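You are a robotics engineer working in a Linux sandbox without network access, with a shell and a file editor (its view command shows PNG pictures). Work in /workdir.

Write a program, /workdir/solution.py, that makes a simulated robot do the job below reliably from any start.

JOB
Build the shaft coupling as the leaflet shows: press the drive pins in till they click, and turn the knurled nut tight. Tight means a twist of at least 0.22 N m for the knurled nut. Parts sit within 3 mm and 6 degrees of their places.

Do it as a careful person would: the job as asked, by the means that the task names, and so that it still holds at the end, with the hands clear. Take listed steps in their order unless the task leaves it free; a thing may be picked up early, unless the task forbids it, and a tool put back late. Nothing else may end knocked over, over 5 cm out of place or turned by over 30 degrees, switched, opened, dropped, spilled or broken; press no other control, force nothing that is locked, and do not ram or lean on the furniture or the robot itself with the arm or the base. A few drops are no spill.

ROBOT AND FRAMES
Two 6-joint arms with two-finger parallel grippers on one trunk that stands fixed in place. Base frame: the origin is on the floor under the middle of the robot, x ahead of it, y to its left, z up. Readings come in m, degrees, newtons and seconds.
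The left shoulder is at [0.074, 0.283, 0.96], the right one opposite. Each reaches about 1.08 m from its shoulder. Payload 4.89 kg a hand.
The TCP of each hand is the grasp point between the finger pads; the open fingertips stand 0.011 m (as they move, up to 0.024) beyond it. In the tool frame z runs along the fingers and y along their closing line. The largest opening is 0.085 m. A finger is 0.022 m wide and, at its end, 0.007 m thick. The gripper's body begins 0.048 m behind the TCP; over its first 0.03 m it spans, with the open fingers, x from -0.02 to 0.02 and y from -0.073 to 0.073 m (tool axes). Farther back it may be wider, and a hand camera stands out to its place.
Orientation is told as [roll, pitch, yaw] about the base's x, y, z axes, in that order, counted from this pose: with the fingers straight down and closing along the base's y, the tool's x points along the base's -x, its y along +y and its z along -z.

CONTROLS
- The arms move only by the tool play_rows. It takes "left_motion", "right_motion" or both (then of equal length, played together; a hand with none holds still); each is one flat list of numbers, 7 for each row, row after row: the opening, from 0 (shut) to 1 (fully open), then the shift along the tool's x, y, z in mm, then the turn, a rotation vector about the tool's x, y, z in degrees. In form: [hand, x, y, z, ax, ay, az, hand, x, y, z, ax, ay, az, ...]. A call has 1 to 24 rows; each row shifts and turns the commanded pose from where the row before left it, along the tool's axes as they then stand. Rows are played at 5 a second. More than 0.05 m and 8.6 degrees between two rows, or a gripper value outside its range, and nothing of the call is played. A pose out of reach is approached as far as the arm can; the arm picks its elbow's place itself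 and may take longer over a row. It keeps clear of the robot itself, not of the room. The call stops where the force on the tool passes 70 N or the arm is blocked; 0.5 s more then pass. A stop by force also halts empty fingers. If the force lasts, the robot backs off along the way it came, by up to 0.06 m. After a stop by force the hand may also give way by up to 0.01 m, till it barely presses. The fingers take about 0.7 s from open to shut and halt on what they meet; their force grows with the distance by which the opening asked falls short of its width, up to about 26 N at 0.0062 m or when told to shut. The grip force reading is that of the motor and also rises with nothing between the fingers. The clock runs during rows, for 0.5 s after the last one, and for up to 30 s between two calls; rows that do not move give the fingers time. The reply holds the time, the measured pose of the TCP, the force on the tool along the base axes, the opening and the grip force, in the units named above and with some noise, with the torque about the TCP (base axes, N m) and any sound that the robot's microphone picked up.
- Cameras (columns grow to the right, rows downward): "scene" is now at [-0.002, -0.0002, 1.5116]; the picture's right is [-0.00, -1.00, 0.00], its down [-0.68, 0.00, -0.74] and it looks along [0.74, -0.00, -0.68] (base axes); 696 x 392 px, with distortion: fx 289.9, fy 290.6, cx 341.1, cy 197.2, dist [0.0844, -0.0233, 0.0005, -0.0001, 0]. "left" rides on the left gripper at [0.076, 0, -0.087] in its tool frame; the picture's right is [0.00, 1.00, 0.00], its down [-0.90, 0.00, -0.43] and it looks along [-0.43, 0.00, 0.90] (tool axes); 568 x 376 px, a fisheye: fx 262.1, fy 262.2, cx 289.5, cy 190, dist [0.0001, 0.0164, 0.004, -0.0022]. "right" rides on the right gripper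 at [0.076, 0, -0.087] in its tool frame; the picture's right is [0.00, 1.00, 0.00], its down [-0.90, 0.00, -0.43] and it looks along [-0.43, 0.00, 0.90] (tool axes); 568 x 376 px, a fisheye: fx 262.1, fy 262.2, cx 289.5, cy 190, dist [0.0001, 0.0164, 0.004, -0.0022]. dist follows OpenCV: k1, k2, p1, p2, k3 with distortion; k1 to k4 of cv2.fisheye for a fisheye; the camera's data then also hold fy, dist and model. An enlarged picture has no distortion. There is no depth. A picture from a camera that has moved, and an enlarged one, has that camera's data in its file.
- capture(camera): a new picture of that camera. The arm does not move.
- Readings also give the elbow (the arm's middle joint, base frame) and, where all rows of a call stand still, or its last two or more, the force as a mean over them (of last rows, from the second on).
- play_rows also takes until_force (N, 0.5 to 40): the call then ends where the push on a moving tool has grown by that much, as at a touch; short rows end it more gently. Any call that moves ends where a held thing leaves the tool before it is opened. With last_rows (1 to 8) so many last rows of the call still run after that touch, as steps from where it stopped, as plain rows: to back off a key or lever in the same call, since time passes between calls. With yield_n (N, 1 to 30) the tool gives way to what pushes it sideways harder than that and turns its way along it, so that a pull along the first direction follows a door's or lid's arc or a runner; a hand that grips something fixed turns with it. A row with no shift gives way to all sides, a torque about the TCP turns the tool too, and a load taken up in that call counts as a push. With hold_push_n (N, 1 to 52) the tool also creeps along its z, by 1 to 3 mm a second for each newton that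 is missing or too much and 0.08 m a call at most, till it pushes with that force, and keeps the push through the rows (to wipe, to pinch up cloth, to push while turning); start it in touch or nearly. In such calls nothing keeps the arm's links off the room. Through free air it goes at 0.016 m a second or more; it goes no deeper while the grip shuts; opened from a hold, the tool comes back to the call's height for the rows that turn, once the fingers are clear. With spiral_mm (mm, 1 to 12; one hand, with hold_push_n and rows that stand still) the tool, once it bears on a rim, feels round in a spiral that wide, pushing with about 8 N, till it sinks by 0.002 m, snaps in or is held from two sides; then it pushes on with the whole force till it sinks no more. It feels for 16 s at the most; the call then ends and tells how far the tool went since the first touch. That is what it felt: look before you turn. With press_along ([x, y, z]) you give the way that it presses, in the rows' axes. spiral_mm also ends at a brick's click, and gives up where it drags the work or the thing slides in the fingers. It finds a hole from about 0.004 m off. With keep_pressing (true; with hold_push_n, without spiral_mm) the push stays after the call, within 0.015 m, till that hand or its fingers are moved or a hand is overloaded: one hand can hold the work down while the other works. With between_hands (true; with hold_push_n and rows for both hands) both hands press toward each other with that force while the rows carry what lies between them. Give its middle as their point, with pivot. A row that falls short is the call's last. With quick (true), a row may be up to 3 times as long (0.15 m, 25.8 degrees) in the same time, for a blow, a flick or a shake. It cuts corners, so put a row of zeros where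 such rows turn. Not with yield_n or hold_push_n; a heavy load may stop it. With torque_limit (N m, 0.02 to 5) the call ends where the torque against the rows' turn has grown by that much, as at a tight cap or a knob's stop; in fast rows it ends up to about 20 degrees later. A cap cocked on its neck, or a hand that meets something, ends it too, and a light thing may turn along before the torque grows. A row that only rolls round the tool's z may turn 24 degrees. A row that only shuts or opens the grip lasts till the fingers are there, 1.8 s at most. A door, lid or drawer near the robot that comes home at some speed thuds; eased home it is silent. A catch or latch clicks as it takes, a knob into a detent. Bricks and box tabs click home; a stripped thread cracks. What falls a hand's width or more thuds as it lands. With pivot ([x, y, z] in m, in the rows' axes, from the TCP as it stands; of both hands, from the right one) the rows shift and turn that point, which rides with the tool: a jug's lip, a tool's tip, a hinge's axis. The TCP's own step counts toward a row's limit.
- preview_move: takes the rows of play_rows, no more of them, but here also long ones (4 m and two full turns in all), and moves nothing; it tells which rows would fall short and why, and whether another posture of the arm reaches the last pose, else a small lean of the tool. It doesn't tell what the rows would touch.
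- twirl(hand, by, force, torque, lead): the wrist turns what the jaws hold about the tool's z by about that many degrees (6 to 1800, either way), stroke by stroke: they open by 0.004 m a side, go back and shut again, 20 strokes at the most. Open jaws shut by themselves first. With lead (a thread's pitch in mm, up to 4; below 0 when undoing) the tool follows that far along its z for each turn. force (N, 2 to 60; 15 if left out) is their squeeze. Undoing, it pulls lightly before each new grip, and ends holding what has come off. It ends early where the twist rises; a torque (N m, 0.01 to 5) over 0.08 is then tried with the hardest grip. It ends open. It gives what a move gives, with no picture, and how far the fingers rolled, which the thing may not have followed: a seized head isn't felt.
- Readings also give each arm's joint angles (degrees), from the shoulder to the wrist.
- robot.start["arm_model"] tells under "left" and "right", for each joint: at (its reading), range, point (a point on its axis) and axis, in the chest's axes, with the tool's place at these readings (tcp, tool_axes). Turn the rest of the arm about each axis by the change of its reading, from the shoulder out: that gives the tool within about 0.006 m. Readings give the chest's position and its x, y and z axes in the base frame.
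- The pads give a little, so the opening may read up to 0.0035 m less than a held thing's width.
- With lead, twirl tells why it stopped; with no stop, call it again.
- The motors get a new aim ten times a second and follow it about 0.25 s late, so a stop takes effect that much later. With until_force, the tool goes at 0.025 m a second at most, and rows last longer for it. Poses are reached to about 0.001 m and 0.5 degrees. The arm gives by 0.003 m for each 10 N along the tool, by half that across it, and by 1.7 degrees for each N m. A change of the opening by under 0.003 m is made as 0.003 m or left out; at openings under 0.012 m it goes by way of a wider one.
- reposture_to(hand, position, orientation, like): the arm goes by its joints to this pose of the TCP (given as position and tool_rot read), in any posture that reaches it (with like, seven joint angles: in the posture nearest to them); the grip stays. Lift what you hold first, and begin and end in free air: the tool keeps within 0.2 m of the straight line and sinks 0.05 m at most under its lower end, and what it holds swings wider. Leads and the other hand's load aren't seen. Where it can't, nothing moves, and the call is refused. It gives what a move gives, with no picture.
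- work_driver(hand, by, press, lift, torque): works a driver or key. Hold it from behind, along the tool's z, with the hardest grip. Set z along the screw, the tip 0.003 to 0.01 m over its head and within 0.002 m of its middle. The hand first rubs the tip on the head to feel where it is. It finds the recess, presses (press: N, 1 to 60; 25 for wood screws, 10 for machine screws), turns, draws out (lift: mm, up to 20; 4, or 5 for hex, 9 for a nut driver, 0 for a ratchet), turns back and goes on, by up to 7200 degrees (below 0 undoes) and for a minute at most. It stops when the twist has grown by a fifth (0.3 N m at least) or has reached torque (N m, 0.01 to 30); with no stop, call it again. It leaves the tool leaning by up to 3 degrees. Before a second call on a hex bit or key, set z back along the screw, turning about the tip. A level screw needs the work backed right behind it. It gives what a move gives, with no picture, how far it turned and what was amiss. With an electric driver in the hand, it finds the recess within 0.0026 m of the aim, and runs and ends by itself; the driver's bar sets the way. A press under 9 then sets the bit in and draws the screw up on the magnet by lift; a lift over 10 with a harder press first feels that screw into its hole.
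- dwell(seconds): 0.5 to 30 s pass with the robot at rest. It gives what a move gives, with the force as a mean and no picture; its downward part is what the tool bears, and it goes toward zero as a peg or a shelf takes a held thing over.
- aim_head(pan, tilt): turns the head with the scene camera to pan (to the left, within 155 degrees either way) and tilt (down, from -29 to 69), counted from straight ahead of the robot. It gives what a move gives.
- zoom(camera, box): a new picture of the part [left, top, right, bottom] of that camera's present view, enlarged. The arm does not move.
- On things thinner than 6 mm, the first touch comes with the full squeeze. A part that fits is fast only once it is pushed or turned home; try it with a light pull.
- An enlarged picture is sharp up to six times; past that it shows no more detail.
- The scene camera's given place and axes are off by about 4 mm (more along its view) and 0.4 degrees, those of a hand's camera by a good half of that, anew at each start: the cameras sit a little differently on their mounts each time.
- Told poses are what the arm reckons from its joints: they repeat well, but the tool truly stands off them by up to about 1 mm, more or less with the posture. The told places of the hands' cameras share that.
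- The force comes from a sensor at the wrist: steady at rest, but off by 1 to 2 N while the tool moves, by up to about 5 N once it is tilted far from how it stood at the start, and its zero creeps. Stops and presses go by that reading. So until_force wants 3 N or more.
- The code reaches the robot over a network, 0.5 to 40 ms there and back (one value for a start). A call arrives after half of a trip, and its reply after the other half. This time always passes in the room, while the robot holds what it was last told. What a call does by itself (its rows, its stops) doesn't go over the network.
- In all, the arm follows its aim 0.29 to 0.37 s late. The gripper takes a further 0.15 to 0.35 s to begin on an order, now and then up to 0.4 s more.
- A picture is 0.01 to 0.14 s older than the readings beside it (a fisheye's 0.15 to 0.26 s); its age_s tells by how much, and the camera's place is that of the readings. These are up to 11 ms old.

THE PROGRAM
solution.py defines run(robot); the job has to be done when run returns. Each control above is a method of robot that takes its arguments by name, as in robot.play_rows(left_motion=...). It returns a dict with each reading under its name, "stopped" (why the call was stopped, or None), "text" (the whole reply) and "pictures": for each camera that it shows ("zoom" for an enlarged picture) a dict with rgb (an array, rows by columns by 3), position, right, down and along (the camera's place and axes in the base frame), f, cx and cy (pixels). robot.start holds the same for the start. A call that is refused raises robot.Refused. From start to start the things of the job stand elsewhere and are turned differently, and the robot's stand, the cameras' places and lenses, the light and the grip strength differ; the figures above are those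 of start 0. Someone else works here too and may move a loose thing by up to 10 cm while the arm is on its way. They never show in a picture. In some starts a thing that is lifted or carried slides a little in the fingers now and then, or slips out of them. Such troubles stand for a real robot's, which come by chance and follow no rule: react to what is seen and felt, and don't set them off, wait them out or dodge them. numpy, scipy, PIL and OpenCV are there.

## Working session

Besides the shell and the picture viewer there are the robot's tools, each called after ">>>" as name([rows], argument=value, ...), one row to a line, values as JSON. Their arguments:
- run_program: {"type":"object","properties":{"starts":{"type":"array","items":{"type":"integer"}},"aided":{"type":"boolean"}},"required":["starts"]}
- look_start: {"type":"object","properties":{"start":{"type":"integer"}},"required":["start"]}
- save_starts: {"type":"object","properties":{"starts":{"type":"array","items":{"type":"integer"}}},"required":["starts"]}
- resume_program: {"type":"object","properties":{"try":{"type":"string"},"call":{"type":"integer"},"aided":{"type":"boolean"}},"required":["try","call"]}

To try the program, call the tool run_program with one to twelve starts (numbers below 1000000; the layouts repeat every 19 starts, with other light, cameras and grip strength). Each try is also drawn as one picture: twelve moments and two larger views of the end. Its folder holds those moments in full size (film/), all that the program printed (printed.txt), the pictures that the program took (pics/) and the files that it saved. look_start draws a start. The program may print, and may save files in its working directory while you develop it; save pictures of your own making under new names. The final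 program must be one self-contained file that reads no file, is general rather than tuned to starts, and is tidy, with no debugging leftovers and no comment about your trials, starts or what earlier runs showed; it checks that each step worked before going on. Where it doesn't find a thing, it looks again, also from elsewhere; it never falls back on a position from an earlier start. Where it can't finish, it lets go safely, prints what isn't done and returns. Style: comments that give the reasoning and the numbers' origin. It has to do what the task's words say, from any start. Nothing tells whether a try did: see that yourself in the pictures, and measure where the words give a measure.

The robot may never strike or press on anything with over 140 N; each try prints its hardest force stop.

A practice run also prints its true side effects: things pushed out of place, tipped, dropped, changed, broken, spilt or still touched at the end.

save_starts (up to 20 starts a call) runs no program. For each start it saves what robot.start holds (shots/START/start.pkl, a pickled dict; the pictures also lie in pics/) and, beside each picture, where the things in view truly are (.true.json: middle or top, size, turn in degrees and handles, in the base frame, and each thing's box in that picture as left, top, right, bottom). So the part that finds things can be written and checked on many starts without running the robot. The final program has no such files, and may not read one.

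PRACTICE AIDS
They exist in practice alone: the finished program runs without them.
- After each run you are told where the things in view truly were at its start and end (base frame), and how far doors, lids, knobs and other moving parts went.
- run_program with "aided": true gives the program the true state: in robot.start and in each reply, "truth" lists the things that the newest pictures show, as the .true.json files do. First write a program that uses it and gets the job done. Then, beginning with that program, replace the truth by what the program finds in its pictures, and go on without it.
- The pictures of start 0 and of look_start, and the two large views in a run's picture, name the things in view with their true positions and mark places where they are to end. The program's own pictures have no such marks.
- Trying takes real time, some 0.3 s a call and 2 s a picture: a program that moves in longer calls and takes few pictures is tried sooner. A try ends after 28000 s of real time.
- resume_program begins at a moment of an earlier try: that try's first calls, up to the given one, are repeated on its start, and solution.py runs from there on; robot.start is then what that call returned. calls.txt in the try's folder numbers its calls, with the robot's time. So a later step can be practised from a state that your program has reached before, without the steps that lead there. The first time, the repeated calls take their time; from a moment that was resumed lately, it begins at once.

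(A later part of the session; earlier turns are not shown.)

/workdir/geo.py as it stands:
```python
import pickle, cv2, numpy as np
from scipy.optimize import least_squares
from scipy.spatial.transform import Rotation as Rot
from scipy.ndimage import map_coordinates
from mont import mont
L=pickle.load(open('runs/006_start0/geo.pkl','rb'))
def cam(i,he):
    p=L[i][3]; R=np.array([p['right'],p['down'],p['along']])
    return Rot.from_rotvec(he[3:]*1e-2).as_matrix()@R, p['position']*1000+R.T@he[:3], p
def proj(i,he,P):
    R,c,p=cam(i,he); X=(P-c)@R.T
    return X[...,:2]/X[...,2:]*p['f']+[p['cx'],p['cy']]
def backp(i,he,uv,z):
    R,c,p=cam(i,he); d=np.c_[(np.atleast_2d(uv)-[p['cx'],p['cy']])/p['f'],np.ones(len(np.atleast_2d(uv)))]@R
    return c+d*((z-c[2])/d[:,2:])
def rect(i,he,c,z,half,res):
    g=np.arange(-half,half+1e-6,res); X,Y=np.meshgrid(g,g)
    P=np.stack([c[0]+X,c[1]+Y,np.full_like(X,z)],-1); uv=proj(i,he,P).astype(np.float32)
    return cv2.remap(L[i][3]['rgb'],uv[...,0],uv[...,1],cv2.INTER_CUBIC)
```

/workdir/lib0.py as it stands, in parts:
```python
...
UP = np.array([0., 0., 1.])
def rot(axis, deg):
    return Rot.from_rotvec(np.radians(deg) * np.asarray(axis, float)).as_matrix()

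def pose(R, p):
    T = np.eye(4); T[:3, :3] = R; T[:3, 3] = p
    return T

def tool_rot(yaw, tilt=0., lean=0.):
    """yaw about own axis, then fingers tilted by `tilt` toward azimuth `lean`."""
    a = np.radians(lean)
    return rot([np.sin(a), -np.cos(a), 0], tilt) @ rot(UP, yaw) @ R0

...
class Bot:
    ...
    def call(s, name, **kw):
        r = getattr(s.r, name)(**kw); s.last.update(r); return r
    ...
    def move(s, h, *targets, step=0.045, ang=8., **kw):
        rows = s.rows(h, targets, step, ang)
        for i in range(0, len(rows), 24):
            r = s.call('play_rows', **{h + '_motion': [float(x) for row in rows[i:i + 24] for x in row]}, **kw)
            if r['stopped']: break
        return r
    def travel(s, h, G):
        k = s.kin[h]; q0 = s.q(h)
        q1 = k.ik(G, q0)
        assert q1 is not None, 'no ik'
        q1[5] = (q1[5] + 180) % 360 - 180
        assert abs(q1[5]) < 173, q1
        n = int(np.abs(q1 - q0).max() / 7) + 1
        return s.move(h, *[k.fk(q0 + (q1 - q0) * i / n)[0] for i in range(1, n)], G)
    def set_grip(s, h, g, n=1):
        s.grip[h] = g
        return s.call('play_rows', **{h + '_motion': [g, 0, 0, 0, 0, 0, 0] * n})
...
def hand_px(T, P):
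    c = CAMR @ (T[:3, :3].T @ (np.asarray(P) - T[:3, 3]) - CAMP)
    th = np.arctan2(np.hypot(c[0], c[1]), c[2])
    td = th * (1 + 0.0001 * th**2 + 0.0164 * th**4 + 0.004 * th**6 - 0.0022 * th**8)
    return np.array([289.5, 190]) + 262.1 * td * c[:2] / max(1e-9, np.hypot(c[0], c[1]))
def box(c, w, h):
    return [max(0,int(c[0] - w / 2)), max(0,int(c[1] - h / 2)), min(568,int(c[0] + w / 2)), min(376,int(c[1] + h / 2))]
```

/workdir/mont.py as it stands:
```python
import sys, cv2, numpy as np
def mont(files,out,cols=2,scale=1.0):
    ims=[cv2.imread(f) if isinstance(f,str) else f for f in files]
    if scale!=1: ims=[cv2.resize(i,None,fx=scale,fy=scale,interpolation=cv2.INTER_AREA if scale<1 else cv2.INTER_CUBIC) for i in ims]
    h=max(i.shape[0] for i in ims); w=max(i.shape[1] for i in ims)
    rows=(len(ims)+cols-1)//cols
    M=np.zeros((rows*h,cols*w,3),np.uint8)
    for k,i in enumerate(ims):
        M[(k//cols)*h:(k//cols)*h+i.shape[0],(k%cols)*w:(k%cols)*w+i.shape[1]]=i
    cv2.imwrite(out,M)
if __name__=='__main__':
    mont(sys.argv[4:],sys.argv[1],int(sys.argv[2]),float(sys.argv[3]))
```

```bash
cd /workdir; cat > fit0.py <<'E'
from geo import *
import sys
he_l=np.load('tmp/ba.npy')[6:]
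class Shape:
    def __init__(s,outer,bore=None,holes=()):
        s.outer=np.array(outer,float); s.bore=None if bore is None else np.array(bore,float); s.holes=holes
    def inside(s,P):
        r=np.hypot(P[...,0],P[...,1]); z=P[...,2]
        zz=s.outer[:,0]+np.arange(len(s.outer))*1e-6
        m=(z>zz[0]+.03)&(z<zz[-1]-.03)&(r<np.minimum(np.interp(z-.03,zz,s.outer[:,1]),np.interp(z+.03,zz,s.outer[:,1]))-.03)
        if s.bore is not None: m&=r>np.interp(z,s.bore[:,0],s.bore[:,1])+.03
        return m
    def edges(s,eye,ph=0):
        C=[(0,0,z,r) for z,r in s.outer]+([(0,0,z,r) for z,r in s.bore] if s.bore is not None else [])
        ids=list(range(len(C)))
        for j,(R,z,r) in enumerate(s.holes):
            for k in range(6): C.append((R*np.cos(ph+k*np.pi/3),R*np.sin(ph+k*np.pi/3),z,r)); ids.append(100+j)
        P=[];T=[];I=[];N=[]
        for i,(x,y,z,r) in zip(ids,C):
            a=np.linspace(0,2*np.pi,90,endpoint=False)
            P.append(np.c_[x+r*np.cos(a),y+r*np.sin(a),0*a+z]); T.append(np.c_[-np.sin(a),np.cos(a),0*a]); I+=[i]*90; N.append(np.c_[np.cos(a),np.sin(a),0*a])
        d=np.hypot(*eye[:2]); az=np.arctan2(eye[1],eye[0])
        for i,((z0,r0),(z1,r1)) in enumerate(zip(s.outer,s.outer[1:])):
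            if r0==r1 and z1-z0>2 and d>r0:
                for sg in(-1,1):
                    a=az+sg*np.arccos(r0/d); z=np.linspace(z0,z1,20)
                    P.append(np.c_[0*z+r0*np.cos(a),0*z+r0*np.sin(a),z]);T.append(np.tile([0,0,1.],(20,1)));I+=[50+i]*20; N.append(np.tile([np.cos(a),np.sin(a),0],(20,1)))
        P=np.vstack(P);T=np.vstack(T);I=np.array(I);N=np.vstack(N)
        u=eye-P;u/=np.linalg.norm(u,axis=1)[:,None]
        vis=~s.inside(P[:,None]+u[:,None]*np.geomspace(.15,100,70)[None,:,None]).any(1)
        return P[vis],T[vis],I[vis],N[vis]
def tensor(i,sig):
    g=cv2.GaussianBlur(L[i][3]['rgb'].astype(np.float32),(0,0),sig)
    gx=cv2.Sobel(g,-1,1,0)/8;gy=cv2.Sobel(g,-1,0,1)/8
    return (gx*gx).sum(2),(gx*gy).sum(2),(gy*gy).sum(2)
def samp(m,uv): return map_coordinates(m,[uv[...,1],uv[...,0]],order=1)
def normals(i,he,P,T):
    uv=proj(i,he,P);t=proj(i,he,P+T*.01)-uv;t/=np.linalg.norm(t,axis=1)[:,None];return uv,np.c_[-t[:,1],t[:,0]]
def match(i,he,P,T,rng):
    uv,n=normals(i,he,P,T);S=tensor(i,1.0);s=np.arange(-rng,rng+.1,.25);q=uv[:,None]+n[:,None]*s[None,:,None]
    e=np.sqrt(np.maximum(0,samp(S[0],q)*n[:,:1]**2+2*samp(S[1],q)*n[:,:1]*n[:,1:]+samp(S[2],q)*n[:,1:]**2))
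    k=e.argmax(1);ok=(k>0)&(k<len(s)-1)&(e.max(1)>2.5)
    return uv+n*s[k][:,None],n,ok
def fit(i,he,sh,p0,ph=0,span=7,freez=True):
    p=np.array(p0,float);S=tensor(i,1.5);tr=S[0]+S[2]+4;A=(S[0]-S[2])/tr;B=2*S[1]/tr
    for sp,st in((span,.5),(1,.15)):
        P,T,I,N=sh.edges(cam(i,he)[1]-p,ph);uv,n=normals(i,he,P+p,T);c2=n[:,0]**2-n[:,1]**2;s2=2*n[:,0]*n[:,1]
        ray=p-cam(i,he)[1];ray/=np.linalg.norm(ray)
        g=np.arange(-sp,sp+1e-3,st);D=np.array([[x,y,0] for x in g for y in g])
        if sp==1 and freez: D=np.vstack([D+ray*t for t in np.arange(-4,4.1,1)])
        q=proj(i,he,P[None]+p+D[:,None]);sc=(samp(A,q)*c2+samp(B,q)*s2).mean(1);p=p+D[sc.argmax()]
    for rng in(3,2,2):
        P,T,I,N=sh.edges(cam(i,he)[1]-p,ph);m,n,ok=match(i,he,P+p,T,rng)
        f=lambda d:((proj(i,he,P+p+d)-m)*n).sum(1)[ok]
        p=p+least_squares(f,np.zeros(3),loss='cauchy',f_scale=.5).x
    m,n,ok=match(i,he,P+p,T,3)
    dr=((proj(i,he,P+p+N*.1)-proj(i,he,P+p))*n).sum(1)*10;dz=((proj(i,he,P+p+[0,0,.1])-proj(i,he,P+p))*n).sum(1)*10;r=((m-proj(i,he,P+p))*n).sum(1)
    im=L[i][3]['rgb'][:,:,::-1].copy();im=cv2.resize(im,None,fx=2,fy=2,interpolation=cv2.INTER_CUBIC)
    for u in proj(i,he,P+p)*2+.5: cv2.circle(im,(int(round(u[0])),int(round(u[1]))),1,(255,0,255),-1)
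    return p,sc.max(),im,(I[ok],dr[ok],dz[ok],r[ok])
def run(views,sh,p0,he,ph=0,crop=None):
    out=[fit(i,he,sh,p0,ph) for i in views]
    for o in out: print(o[0].round(2),round(o[1],2))
    I,dr,dz,r=[np.concatenate([o[3][k] for o in out]) for k in range(4)]
    for j in np.unique(I):
        m=I==j
        if m.sum()<12: continue
        x=least_squares(lambda x:np.r_[dr[m]*x[0]+dz[m]*x[1]-r[m],x[1]],[0,0],loss='cauchy',f_scale=.5).x
        nm=(list(map(tuple,sh.outer))+(list(map(tuple,sh.bore)) if sh.bore is not None else []))[j] if j<50 else j
        print('   ',np.array(nm),m.sum(),'dr %.2f dz %.2f'%tuple(x))
    ims=[]
    for i,o in zip(views,out):
        ims.append(o[2])
    return ims
E
python3 - <<'E'
from fit0 import *
pin=Shape([(0,4),(1,5),(12,5),(12,7.5),(12.5,8),(15.5,8),(16,7.5),(16,6),(38,6),(40,4)])
a=run([0,1,2],pin,[675,361,740],he_l)
bush=Shape([(0,9.5),(1.5,11),(20.5,11),(22,9.5)],[(0,7.3),(1,6.3),(21,6.3),(22,7.3)])
b=run([3,4,5],bush,[684,124,740],he_l)
mont([a[0][150:950,300:850],a[1][200:1000,300:850],b[0][150:950,280:830]],'tmp/a.png',3,1)
E
```

```text
[674.79 360.69 739.35] 0.7
[674.9  360.75 739.05] 0.75
[674.89 360.9  739.4 ] 0.76
    [1. 5.] 93 dr -0.02 dz 0.01
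    [12.   7.5] 14 dr 0.23 dz 0.16
    [12.5  8. ] 116 dr -0.03 dz -0.13
    [15.5  8. ] 169 dr 0.02 dz 0.13
    [16.   7.5] 105 dr 0.06 dz 0.02
    [16.  6.] 120 dr -0.03 dz 0.02
    [38.  6.] 237 dr 0.01 dz -0.02
    [40.  4.] 253 dr 0.01 dz 0.01
    51 27 dr 0.02 dz 0.00
    54 95 dr -0.00 dz 0.00
    57 116 dr -0.01 dz 0.00
[683.95 123.87 739.46] 0.89
[683.91 123.8  739.71] 0.88
[684.43 123.94 739.37] 0.95
    [ 1.5 11. ] 114 dr -0.04 dz -0.02
    [20.5 11. ] 247 dr 0.01 dz -0.02
    [22.   9.5] 248 dr -0.00 dz 0.02
    [1.  6.3] 45 dr 0.03 dz 0.15
    [21.   6.3] 251 dr 0.00 dz -0.01
    [22.   7.3] 238 dr 0.01 dz 0.01
    51 118 dr -0.02 dz 0.00
```

View /workdir/tmp/a.png

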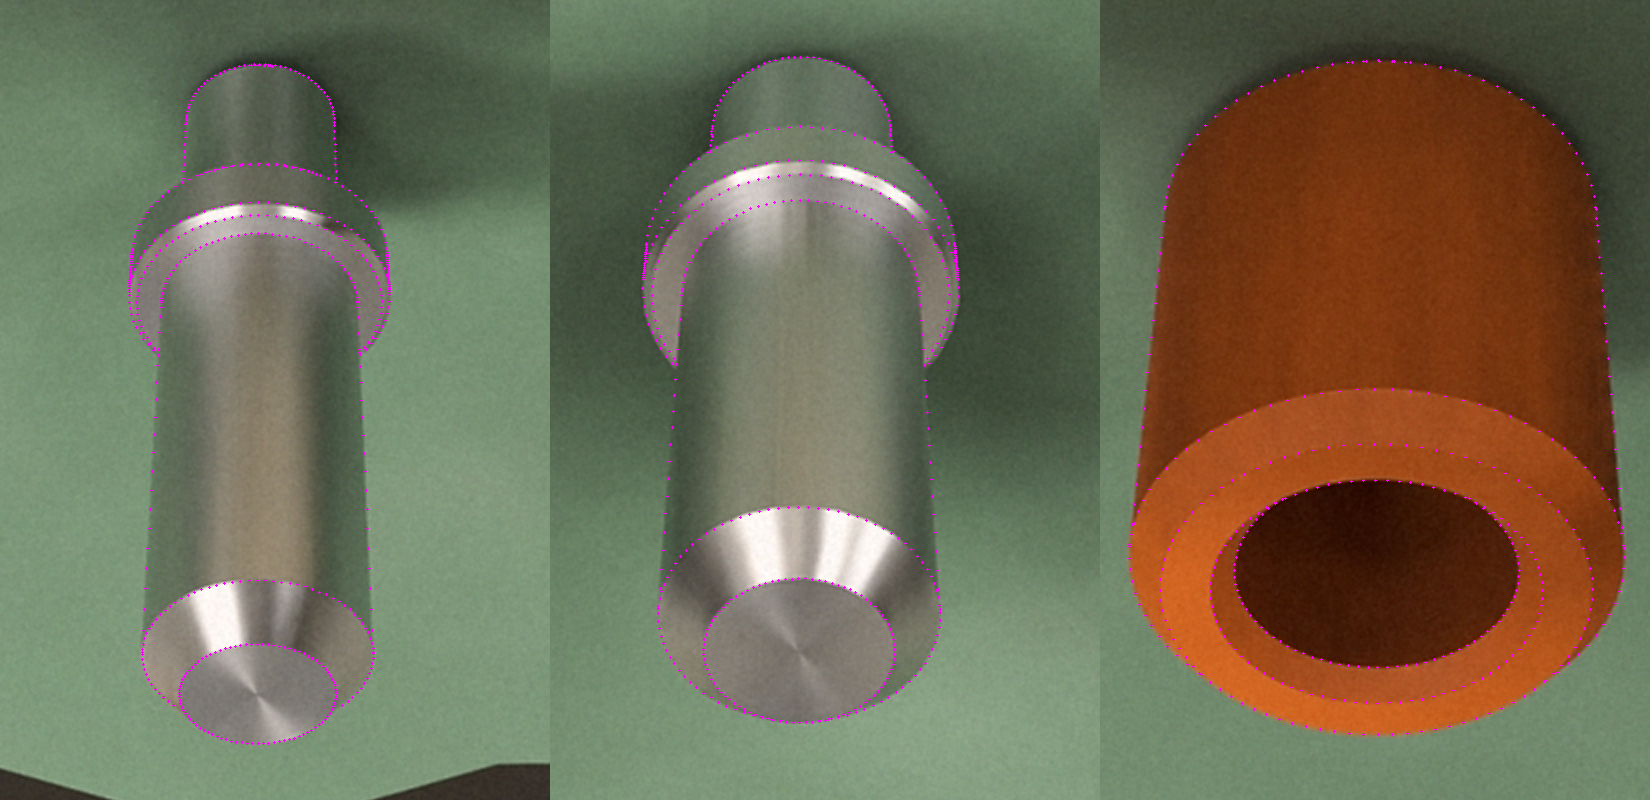

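```bash
cd /workdir; python3 - <<'E'
from fit0 import *
z=np.zeros(6)
def ring(R,H,c,r,ci): return Shape([(0,R-c),(c,R),(H-c,R),(H,R-c)],[(0,r+ci),(ci,r),(H-ci,r),(H,r+ci)])
print('spacer');a=run([13,14],ring(19,10,.8,10.3,1.2),[695,-272,740],z)
print('washer');b=run([15,16],ring(18,9,.8,6.4,.8),[823,-253,740],z)
print('collar');c=run([17,18],Shape([(0,13),(1,14),(30,14),(30,19.2),(30.8,20),(37.2,20),(38,19.2)],[(0,11),(.8,10.3),(37.2,10.3),(38,11)]),[912,-392,740],z)
P=backp(21,z,(np.array([1013-772,1298-1158])+.5)/.68,756)[0];print(P)
print('nut');d=run([21,22],ring(16.6,16,.8,6,.8),[P[0],P[1],740],z)
print('hub');
q=backp(20,z,(np.array([584-386,1265-1158])+.5)/.68,752)[0];ph=np.arctan2(q[1]+130,q[0]-827);print(np.degrees(ph))
e=run([19,20],Shape([(0,61.2),(.8,62),(11.2,62),(12,61.2),(12,22),(35.2,22),(36,21.2)],[(0,15),(.8,14.3),(35,14.3),(36,15.3)],[(44,12,12.2),(44,11.5,11.7)]),[827,-130,740],z,np.radians(56))
print('base');ba=np.load('tmp/ba.npy')
f=run([6,8,10,11],Shape([(-16,62),(-.8,62),(0,61.2),(0,10),(50,10),(52,8),(52,6),(74.5,6),(76,4.5)],None,[(44,0,6),(44,-.8,5.2)]),ba[:3],he_l,np.radians(30))
R=lambda im,s=.5:cv2.resize(im,None,fx=s,fy=s,interpolation=cv2.INTER_AREA)
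mont([R(x) for x in(a[0],b[0],c[0],d[1],e[0],e[1])],'tmp/a.png',3,1); mont([f[2][:,:800],e[1][100:1000,150:1000]],'tmp/b.png',2,1)
E
```

```text
spacer
[ 695.64 -271.37  738.92] 0.91
[ 695.93 -271.48  738.48] 0.88
    [ 0.8 19. ] 77 dr -0.02 dz -0.35
    [ 9.2 19. ] 162 dr -0.02 dz -0.00
    [10.  18.2] 154 dr 0.19 dz -0.10
    [ 1.2 10.3] 85 dr 0.03 dz -0.33
    [ 8.8 10.3] 177 dr 0.04 dz 0.04
    [10.  11.5] 163 dr -0.15 dz -0.09
    51 76 dr -0.04 dz 0.00
washer
[ 823.17 -253.2   739.19] 0.71
[ 823.7  -253.55  738.5 ] 0.67
    [ 0.8 18. ] 65 dr 0.03 dz 0.01
    [ 8.2 18. ] 165 dr -0.04 dz 0.14
    [ 9.  17.2] 96 dr 0.15 dz -0.03
    [0.8 6.4] 56 dr 0.05 dz -0.18
    [8.2 6.4] 159 dr -0.05 dz -0.27
    [9.  7.2] 125 dr 0.15 dz -0.01
    51 64 dr -0.12 dz 0.00
collar
[ 912.73 -392.12  738.64] 0.87
[ 912.93 -392.41  738.41] 0.88
    [ 1. 14.] 49 dr -0.01 dz -0.06
    [30.8 20. ] 70 dr -0.02 dz -0.37
    [37.2 20. ] 155 dr -0.01 dz 0.01
    [38.  19.2] 146 dr 0.19 dz -0.09
    [ 0.8 10.3] 34 dr -0.11 dz 0.47
    [37.2 10.3] 160 dr -0.04 dz 0.05
    [38. 11.] 148 dr -0.14 dz -0.07
    51 18 dr -0.02 dz 0.00
    54 76 dr -0.01 dz 0.00
[961.16803085 -57.20966509 756.        ]
nut
[960.9  -57.21 740.72] 0.7
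[961.54 -57.16 739.84] 0.65
    [ 0.8 16.6] 68 dr 0.01 dz 0.05
    [15.2 16.6] 157 dr 0.00 dz -0.35
    [16.  15.8] 98 dr -0.24 dz 0.03
    [0.8 6. ] 68 dr 0.25 dz -0.74
    [15.2  6. ] 144 dr 0.21 dz 0.23
    [16.   6.8] 133 dr -0.10 dz 0.23
    51 70 dr 0.02 dz 0.00
hub
176.8582767952263
[ 829.19 -130.    737.94] 0.68
[ 828.77 -130.81  739.  ] 0.61
    [ 0.8 62. ] 31 dr 0.21 dz -0.51
    [11.2 62. ] 159 dr 0.04 dz -0.01
    [12.  61.2] 140 dr 0.09 dz 0.64
    [12. 22.] 41 dr 0.31 dz -1.29
    [35.2 22. ] 44 dr 0.84 dz 0.10
    [ 0.8 14.3] 49 dr -0.55 dz 0.94
    [35.  14.3] 170 dr -0.05 dz -0.32
    [36.  15.3] 105 dr -0.34 dz -0.05
    51 40 dr 0.01 dz 0.00
    54 28 dr 0.51 dz 0.00
    100 970 dr -0.42 dz -0.05
base
[830.34  50.   761.46] 0.63
[829.86  49.86 761.65] 0.73
[829.92  49.92 761.15] 0.68
[830.12  49.7  761.31] 0.85
    [-16.  62.] 84 dr 0.01 dz -0.90
    [-0.8 62. ] 252 dr -0.01 dz -0.27
    [ 0.  61.2] 286 dr -0.16 dz 0.17
    [ 0. 10.] 113 dr -0.03 dz -0.10
    [50. 10.] 266 dr 0.04 dz -0.04
    [52.  8.] 228 dr 0.05 dz 0.04
    [52.  6.] 168 dr -0.13 dz 0.67
    [74.5  6. ] 176 dr -0.32 dz -0.40
    [76.   4.5] 186 dr 0.27 dz -0.82
    50 137 dr -0.01 dz 0.00
    53 142 dr -0.04 dz 0.00
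    56 133 dr -0.10 dz 0.00
    100 1555 dr 0.09 dz 0.06
```

View /workdir/tmp/b.png

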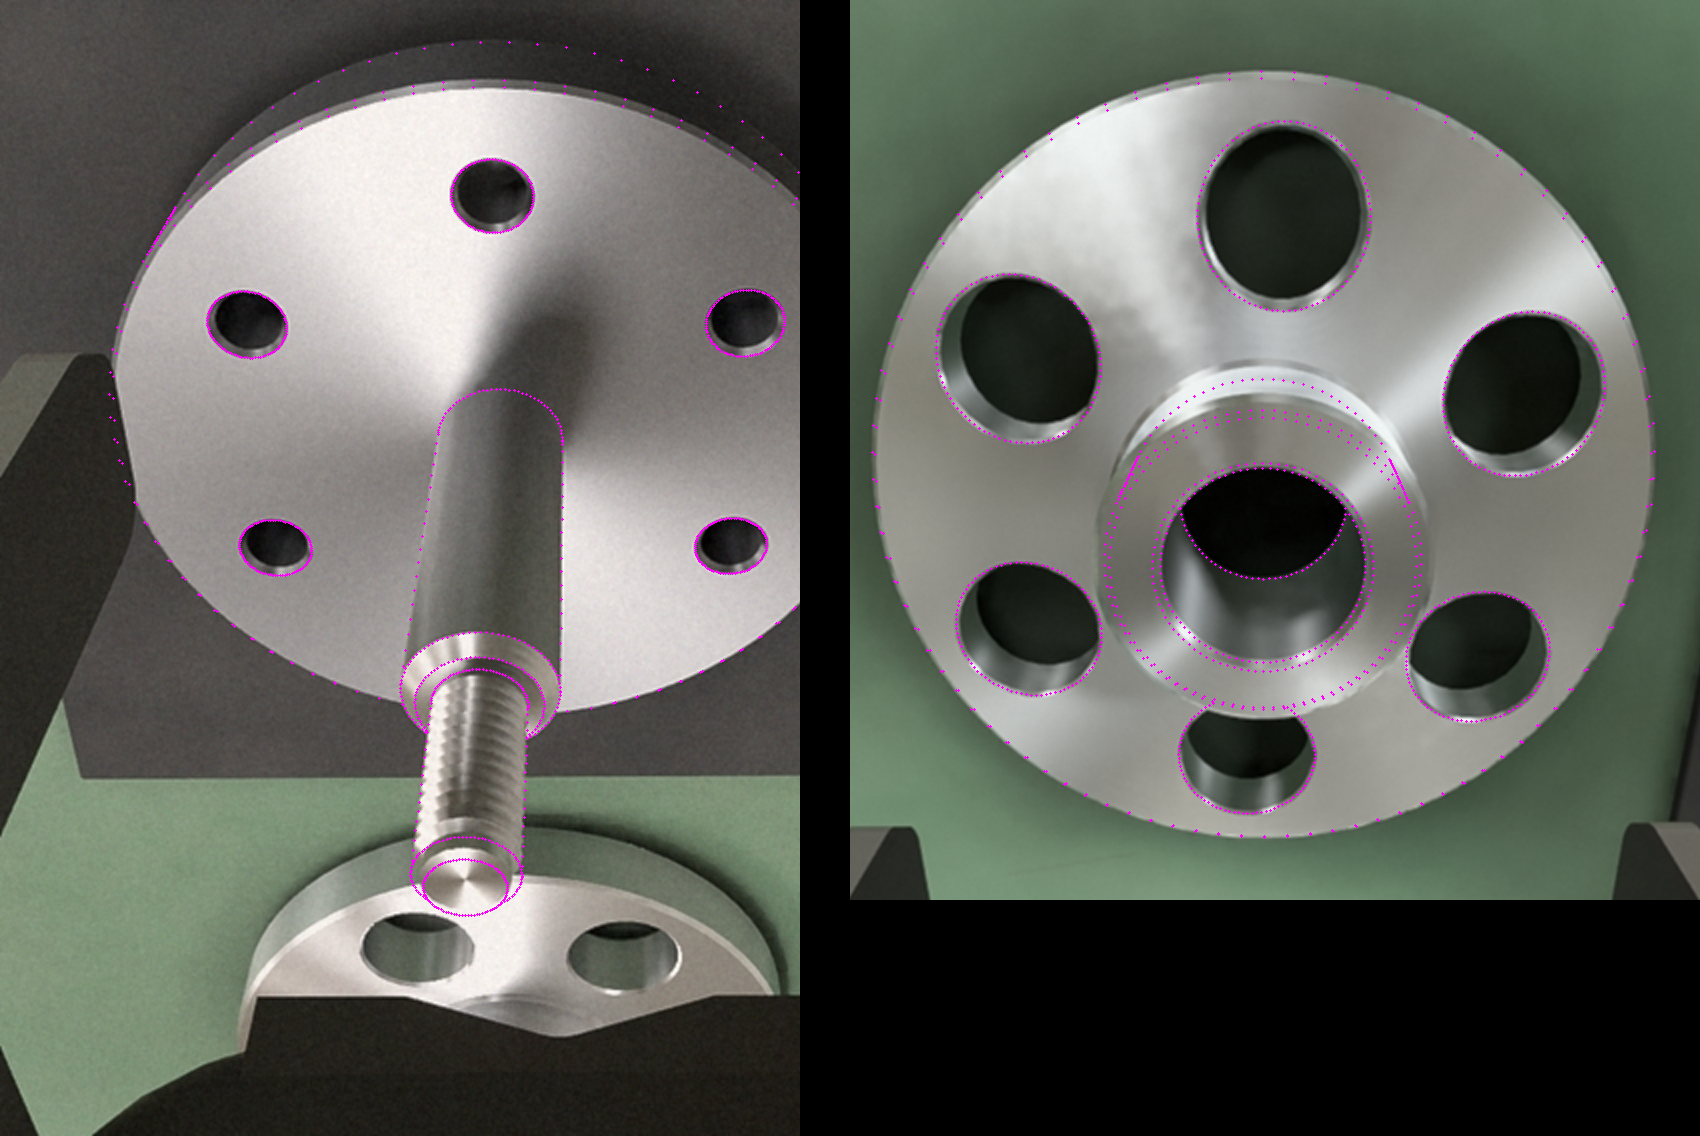

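```bash
cd /workdir; python3 - <<'E'
from fit0 import *
z=np.zeros(6)
def ring(R,H,c,r,ci): return Shape([(0,R-c),(c,R),(H-c,R),(H,R-c)],[(0,r+ci),(ci,r),(H-ci,r),(H,r+ci)])
print('spacer');a=run([13,14],ring(19,10,.6,10.3,1),[695,-272,740],z)
print('washer');b=run([15,16],ring(18,9,.6,6.4,1),[823,-253,740],z)
print('collar');c=run([17,18],Shape([(0,13),(1,14),(30,14),(30,19.4),(30.6,20),(37.4,20),(38,19.4)],[(0,11.3),(1,10.3),(37.4,10.3),(38,10.9)]),[912,-392,740],z)
print('nut');d=run([21,22],ring(16.6,16,1,6.2,.6),[961,-57,740],z)
print('hub');
e=run([19,20],Shape([(0,61),(1,62),(11,62),(12,61),(12,24),(35,24),(36,23)],[(0,15.3),(1,14.3),(35,14.3),(36,15.3)],[(44,12,11.6),(44,1,11.6)]),[827,-130,740],z,np.radians(56))
print('base');ba=np.load('tmp/ba.npy')
f=run([6,8,10,11],Shape([(-17,62),(-1,62),(0,61),(0,10),(50,10),(52,8),(52,5.8),(70,5.8),(71,4.9),(75,4.9)],None,[(44,0,6.1),(44,-.8,5.3)]),ba[:3],he_l,np.radians(30))
R=lambda im,s=.5:cv2.resize(im,None,fx=s,fy=s,interpolation=cv2.INTER_AREA)
mont([cv2.resize(f[2][600:950,350:600],None,fx=2,fy=2),e[0][150:850,250:900]],'tmp/b.png',2,1)
E
```

```text
spacer
[ 695.67 -271.37  738.76] 0.92
[ 695.91 -271.48  738.48] 0.9
    [ 0.6 19. ] 77 dr -0.02 dz -0.06
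    [ 9.4 19. ] 160 dr -0.02 dz -0.08
    [10.  18.4] 143 dr -0.01 dz 0.01
    [ 1.  10.3] 85 dr 0.01 dz 0.01
    [ 9.  10.3] 177 dr 0.04 dz -0.04
    [10.  11.3] 164 dr 0.05 dz 0.02
    51 75 dr -0.05 dz 0.00
washer
[ 823.98 -253.3   738.31] 0.77
[ 823.78 -253.56  738.15] 0.72
    [ 0.6 18. ] 69 dr 0.01 dz -0.03
    [ 8.4 18. ] 169 dr 0.01 dz -0.01
    [ 9.  17.4] 110 dr 0.02 dz 0.05
    [1.  6.4] 50 dr 0.03 dz -0.16
    [8.  6.4] 159 dr -0.03 dz -0.01
    [9.  7.4] 119 dr -0.02 dz 0.06
    51 75 dr -0.08 dz 0.00
collar
[ 912.88 -392.14  738.37] 0.88
[ 912.97 -392.42  738.23] 0.89
    [ 1. 14.] 49 dr 0.01 dz 0.04
    [30.6 20. ] 70 dr 0.00 dz -0.06
    [37.4 20. ] 156 dr 0.01 dz -0.06
    [38.  19.4] 143 dr 0.03 dz 0.05
    [ 1.  10.3] 35 dr -0.12 dz 0.38
    [37.4 10.3] 174 dr -0.04 dz -0.01
    [38.  10.9] 135 dr -0.02 dz 0.06
    51 18 dr -0.02 dz 0.00
    54 77 dr 0.00 dz 0.00
nut
[961.24 -57.27 739.28] 0.8
[960.85 -57.25 741.01] 0.7
    [ 1.  16.6] 72 dr 0.18 dz 0.49
    [15.  16.6] 165 dr 0.03 dz -0.22
    [16.  15.6] 161 dr -0.04 dz 0.09
    [0.6 6.2] 69 dr 0.04 dz -0.55
    [15.4  6.2] 175 dr 0.07 dz 0.04
    [16.   6.8] 123 dr -0.05 dz 0.22
    51 77 dr 0.19 dz 0.00
hub
[ 828.56 -129.94  738.65] 0.74
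[ 828.62 -130.75  738.93] 0.8
    [ 1. 62.] 31 dr -0.10 dz -0.57
    [11. 62.] 153 dr -0.13 dz 0.66
    [12. 61.] 146 dr 0.14 dz 0.79
    [12. 24.] 64 dr -0.02 dz 1.77
    [35. 24.] 132 dr -0.03 dz -0.31
    [36. 23.] 136 dr 0.06 dz -0.16
    [ 1.  14.3] 48 dr -0.47 dz 0.85
    [35.  14.3] 171 dr -0.09 dz -0.26
    [36.  15.3] 80 dr -0.20 dz -0.04
    51 30 dr -0.21 dz 0.00
    54 67 dr 0.07 dz 0.00
    100 907 dr 0.09 dz 0.09
base
[830.33  49.97 761.47] 0.67
[829.86  49.88 761.68] 0.75
[829.92  49.97 761.24] 0.7
[830.12  49.74 761.46] 0.81
    [-17.  62.] 84 dr -0.04 dz -0.19
    [-1. 62.] 252 dr -0.01 dz -0.14
    [ 0. 61.] 293 dr 0.02 dz 0.15
    [ 0. 10.] 113 dr -0.05 dz -0.15
    [50. 10.] 268 dr 0.04 dz -0.07
    [52.  8.] 230 dr 0.04 dz 0.00
    [52.   5.8] 177 dr 0.08 dz 0.65
    [70.   5.8] 177 dr 0.16 dz 0.31
    [71.   4.9] 102 dr 0.85 dz 0.83
    [75.   4.9] 345 dr 0.09 dz -0.10
    50 138 dr -0.02 dz 0.00
    53 141 dr -0.04 dz 0.00
    56 139 dr 0.10 dz 0.00
    58 134 dr -0.06 dz 0.00
    100 1604 dr -0.01 dz 0.03
```

View /workdir/tmp/b.png

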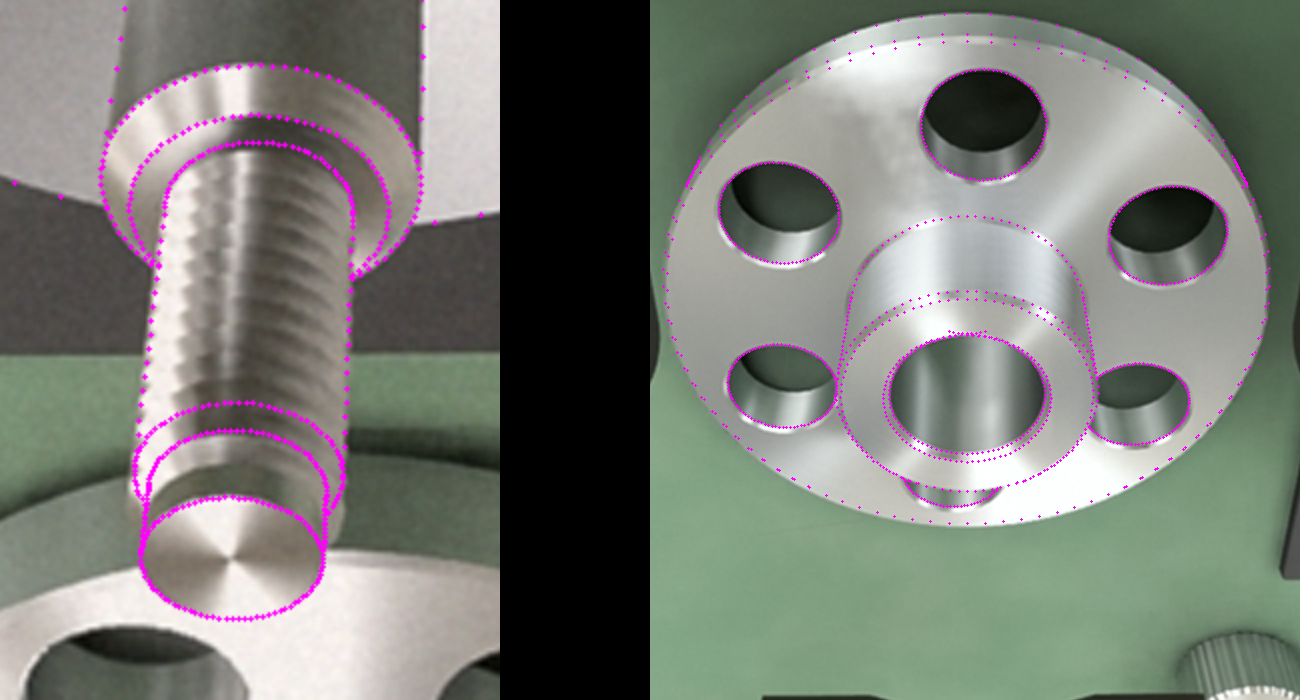

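```bash
cd /workdir; python3 - <<'E'
from fit0 import *
z=np.zeros(6)
for H in (13,14):
  print('hub',H);
  e=run([19,20],Shape([(0,61),(1,62),(H-1,62),(H,61),(H,24),(35,24),(36,23)],[(0,15.3),(1,14.3),(35,14.3),(36,15.3)],[(44,H,12.3),(44,H-.8,11.5)]),[827,-130,740],z,np.radians(56))
E
```

```text
hub 13
[ 828.85 -129.94  738.19] 0.73
[ 828.74 -130.77  738.43] 0.78
    [ 1. 62.] 31 dr 0.02 dz -0.56
    [12. 62.] 158 dr 0.01 dz -0.22
    [13. 61.] 136 dr 0.24 dz -0.03
    [13. 24.] 66 dr 0.06 dz 0.97
    [35. 24.] 134 dr 0.02 dz -0.17
    [36. 23.] 137 dr 0.11 dz 0.00
    [ 1.  14.3] 48 dr -0.45 dz 1.00
    [35.  14.3] 170 dr -0.06 dz -0.10
    [36.  15.3] 76 dr -0.16 dz 0.13
    51 37 dr -0.11 dz 0.00
    54 66 dr 0.13 dz 0.00
    100 902 dr -0.52 dz -0.72
hub 14
[ 828.91 -129.9   737.48] 0.74
[ 828.77 -130.77  737.87] 0.79
    [ 1. 62.] 31 dr -0.02 dz -0.10
    [13. 62.] 159 dr 0.04 dz -0.69
    [14. 61.] 139 dr 0.21 dz -0.39
    [14. 24.] 59 dr 0.12 dz 0.77
    [35. 24.] 144 dr 0.03 dz 0.47
    [36. 23.] 130 dr 0.12 dz 0.64
    [ 1.  14.3] 45 dr -0.48 dz 1.62
    [35.  14.3] 176 dr -0.04 dz 0.46
    [36.  15.3] 77 dr -0.19 dz 0.67
    51 38 dr -0.08 dz 0.00
    54 68 dr 0.12 dz 0.00
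    100 783 dr -0.47 dz -0.98
```

>>> save_starts(starts=[19,22,29,37,100,1001])

```text
shots/19: start.pkl, pics/000_scene.true.json, pics/000_right.true.json, pics/000_left.true.json
shots/22: start.pkl, pics/000_scene.true.json, pics/000_right.true.json, pics/000_left.true.json
shots/29: start.pkl, pics/000_scene.true.json, pics/000_right.true.json, pics/000_left.true.json
shots/37: start.pkl, pics/000_scene.true.json, pics/000_right.true.json, pics/000_left.true.json
shots/100: start.pkl, pics/000_scene.true.json, pics/000_right.true.json, pics/000_left.true.json
shots/1001: start.pkl, pics/000_scene.true.json, pics/000_right.true.json, pics/000_left.true.json
```

```bash
cd /workdir; python3 - <<'E'
import json,numpy as np,pickle
for a in (19,22,29,37,100,1001):
    def ld(s): return json.load(open(f'shots/{s}/pics/000_scene.true.json'))['things']
    A,B=ld(a),ld(a%19)
    print(a,[ (round(1000*np.linalg.norm(np.subtract(x['centre'],y['centre']))),x['tilt']) for x,y in zip(A,B)], pickle.load(open(f'shots/{a}/start.pkl','rb'))['left_position'])
from fit0 import *
im=L[19][3]['rgb'][:,:,::-1]
a=cv2.resize(im[70:250,150:430],None,fx=4,fy=4,interpolation=cv2.INTER_CUBIC)
cv2.imwrite('tmp/a.png',a)
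z=np.zeros(6)
for H in (12,12.5,13):
  print('hub',H);
  e=run([19,20],Shape([(0,61),(1,62),(H-.6,62),(H,61.4),(H,24),(35,24),(36,23)],[(0,15.3),(1,14.3),(35,14.3),(36,15.3)],[(44,H-1,11.6)]),[827,-130,740],z,np.radians(56))
E
```

```text
19 [(0, 0), (0, 0), (0, 0), (0, 0), (0, 0), (0, 0), (0, 0), (0, 0), (0, 0), (0, 0), (0, 0), (0, 0), (0, 0), (0, 0), (0, 0), (0, 0)] [0.5691, 0.2549, 1.0063]
22 [(0, 0), (0, 0), (0, 0), (0, 0), (0, 0), (0, 0), (0, 0), (0, 0), (0, 0), (0, 0), (0, 0), (0, 95), (0, 0), (0, 0), (0, 95), (0, 0)] [0.5244, 0.1987, 1.0649]
29 [(1, 0), (0, 0), (0, 0), (0, 0), (1, 0), (0, 0), (0, 0), (0, 0), (0, 0), (0, 0), (1, 95), (1, 0), (1, 0), (0, 0), (0, 0), (1, 0)] [0.6386, 0.2865, 0.9917]
37 [(0, 0), (0, 0), (0, 0), (0, 0), (0, 0), (0, 0), (0, 0), (0, 0), (0, 0), (0, 0), (0, 0), (0, 0), (0, 0), (0, 0), (0, 95), (0, 0)] [0.639, 0.2657, 0.9968]
100 [(1, 0), (1, 0), (1, 0), (0, 0), (0, 0), (0, 0), (1, 0), (0, 0), (0, 0), (1, 0), (1, 0), (323, 0), (197, 0), (408, 0), (357, 0), (516, 0)] [0.5867, 0.3433, 1.0422]
1001 [(0, 0), (0, 0), (0, 0), (0, 0), (0, 0), (0, 0), (0, 0), (0, 0), (0, 0), (0, 0), (0, 0), (0, 0), (0, 0), (0, 0), (0, 0), (0, 0)] [0.5221, 0.204, 1.0769]
hub 12
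[ 828.68 -129.95  738.34] 0.71
[ 828.66 -130.76  738.7 ] 0.77
    [ 1. 62.] 31 dr -0.07 dz -0.49
    [11.4 62. ] 157 dr -0.08 dz 0.36
    [12.  61.4] 179 dr 0.51 dz -0.14
    [12. 24.] 63 dr 0.00 dz 1.95
    [35. 24.] 132 dr -0.02 dz -0.15
    [36. 23.] 135 dr 0.08 dz 0.02
    [ 1.  14.3] 48 dr -0.48 dz 1.04
    [35.  14.3] 170 dr -0.08 dz -0.10
    [36.  15.3] 77 dr -0.21 dz 0.13
    51 33 dr -0.17 dz 0.00
    54 68 dr 0.07 dz 0.00
hub 12.5
[ 828.73 -129.94  738.27] 0.71
[ 828.71 -130.77  738.4 ] 0.77
    [ 1. 62.] 31 dr -0.05 dz -0.54
    [11.9 62. ] 157 dr -0.02 dz -0.02
    [12.5 61.4] 179 dr 0.58 dz -0.56
    [12.5 24. ] 65 dr 0.04 dz 1.58
    [35. 24.] 134 dr 0.00 dz -0.10
    [36. 23.] 135 dr 0.09 dz 0.05
    [ 1.  14.3] 48 dr -0.46 dz 1.12
    [35.  14.3] 171 dr -0.06 dz -0.04
    [36.  15.3] 74 dr -0.17 dz 0.19
    51 36 dr -0.18 dz 0.00
    54 68 dr 0.11 dz 0.00
hub 13
[ 828.89 -129.94  737.99] 0.71
[ 828.75 -130.76  738.12] 0.76
    [ 1. 62.] 31 dr 0.02 dz -0.49
    [12.4 62. ] 160 dr 0.06 dz -0.41
    [13.  61.4] 169 dr 0.61 dz -0.85
    [13. 24.] 66 dr 0.05 dz 1.13
    [35. 24.] 138 dr 0.03 dz -0.00
    [36. 23.] 136 dr 0.12 dz 0.16
    [ 1.  14.3] 47 dr -0.41 dz 1.13
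    [35.  14.3] 173 dr -0.04 dz 0.07
    [36.  15.3] 70 dr -0.13 dz 0.31
    51 37 dr -0.10 dz 0.00
    54 66 dr 0.13 dz 0.00
```

View /workdir/tmp/a.png

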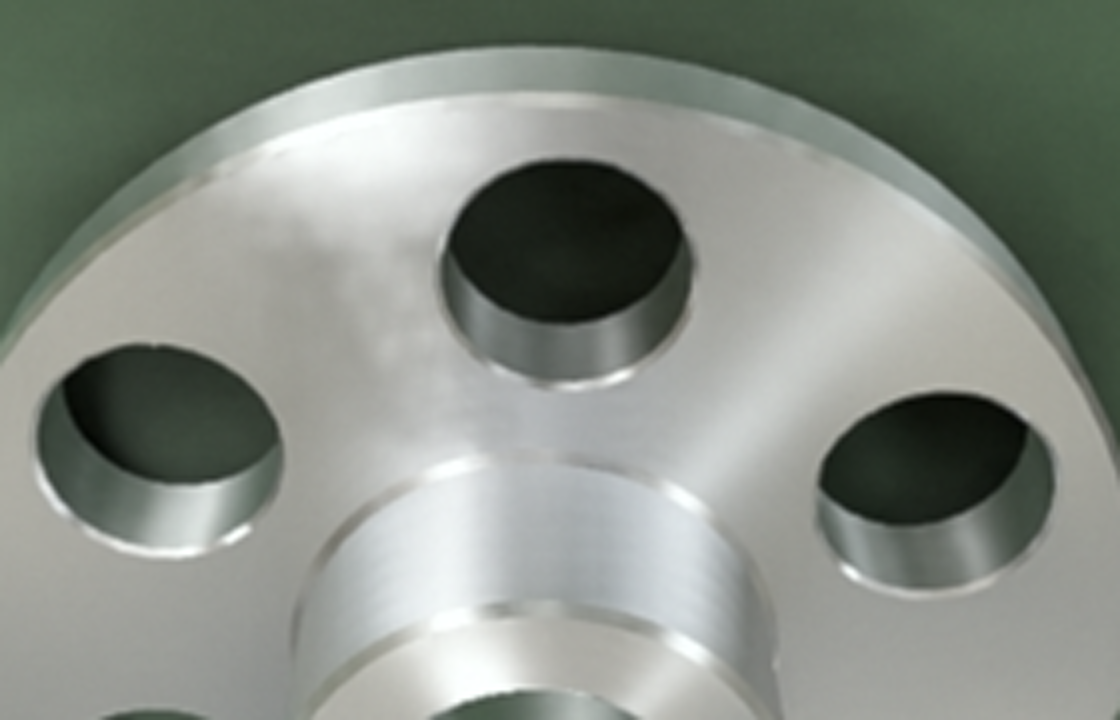

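```bash
cd /workdir; cat lib0.py > solution.py; cat >> solution.py <<'E'
def run(robot):
    b=Bot(robot); log=[]
    def rep(tag,r,h='left'):
        extra=[l for l in r['text'].split('\n') if not l.startswith(('left_','right_','chest','head','clock','left joints','right joints'))]
        print(tag,r['clock'],r[h+'_position'],r[h+'_force'],r[h+'_gripper_width'],r[h+'_gripper_force'],r['stopped'],extra)
    def shot(h,P,w,name):
        b.call('dwell',seconds=0.5)
        r=b.call('zoom',camera=h,box=box(hand_px(b.T(h),P),w,w))
        log.append((name,h,b.T(h),r['pictures']['zoom'])); pickle.dump(log,open('geo.pkl','wb'))
    def scene(P,w,name,h='left'):
        b.call('dwell',seconds=0.5)
        p=robot.start['pictures']['scene']; d=P-p['position']; c=np.array([d@p['right'],d@p['down']])/(d@p['along'])*p['f']+[p['cx'],p['cy']]
        r=b.call('zoom',camera='scene',box=[int(c[0]-w),int(c[1]-w*.56),int(c[0]+w),int(c[1]+w*.56)]); log.append((name,h,b.T(h),r['pictures']['zoom'],b.last['left_gripper_width'])); pickle.dump(log,open('geo.pkl','wb'))
    base=np.array([0.830,0.0499,0.7614])
    b.travel('right',pose(tool_rot(0),[0.40,-0.55,1.0]))
    h='left'
    # side views, tool across the line of sight
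    P=np.array([0.5,0.0,1.0]); v=np.array([0.5,0,-0.45]); v/=np.linalg.norm(v)
    z=np.array([0,-1.,0])*0.0+np.array([-0.45,0,-0.5]); z/=np.linalg.norm(z)
    R=np.c_[-v,np.cross(z,-v),z]
    b.travel(h,pose(R,P)); scene(P-z*0.05,100,'front')
    b.set_grip(h,0.3); scene(P-z*0.03,70,'front')
    b.travel(h,pose(R@rot(UP,90),P)); scene(P-z*0.08,130,'side')
    hole=base+0.044*np.array([np.cos(np.radians(150.1)),np.sin(np.radians(150.1)),0])
    for name,P,zg,zs in [('pin',np.array([0.6749,0.3608,0.7393]),0.020,-0.012),('bush',np.array([0.684,0.1239,0.7393]),0.007,0.004)]:
        R=tool_rot(0); b.grip[h]=0.45
        b.travel(h,pose(R,P+[0,0,0.12]))
        rep('down',b.move(h,pose(R,P+[0,0,zg+0.0245])))
        rep('shut',b.set_grip(h,0.))
        rep('dwell',b.call('dwell',seconds=0.5))
        T=b.T(h); off=T[:3,3]-P; off[1]=0
        rep('lift',b.move(h,pose(R,P+[0,0,0.14])))
        R2=tool_rot(-30); off=rot(UP,-30)@off
        b.travel(h,pose(R2,hole+off+[0,0,0.10]))
        rep('hover',b.move(h,pose(R2,hole+off+[0,0,zs+(0.02 if name=='pin' else 0.032)]),step=0.02)); shot(h,hole+[0,0,0.02],200,name)
        G=pose(R2,hole+off+[0,0,zs]); print(G[:3,3])
        rep('touch',b.move(h,G,step=0.002,until_force=4))
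        rep('dwell',b.call('dwell',seconds=0.5))
        for f in (8,14,20,26):
            r=b.call('play_rows',left_motion=[0,0,0,0,0,0,0]*5,hold_push_n=f); rep('push%d'%f,r)
            if name=='bush':break
        shot(h,hole+[0,0,0.02],200,name)
        rep('open',b.set_grip(h,0.35))
        rep('up',b.move(h,pose(R2,hole+off+[0,0,0.06])));shot(h,hole+[0,0,0.02],200,name)
        b.move(h,pose(R2,hole+off+[0,0,0.11]))
E
```

```text
(no output)
```

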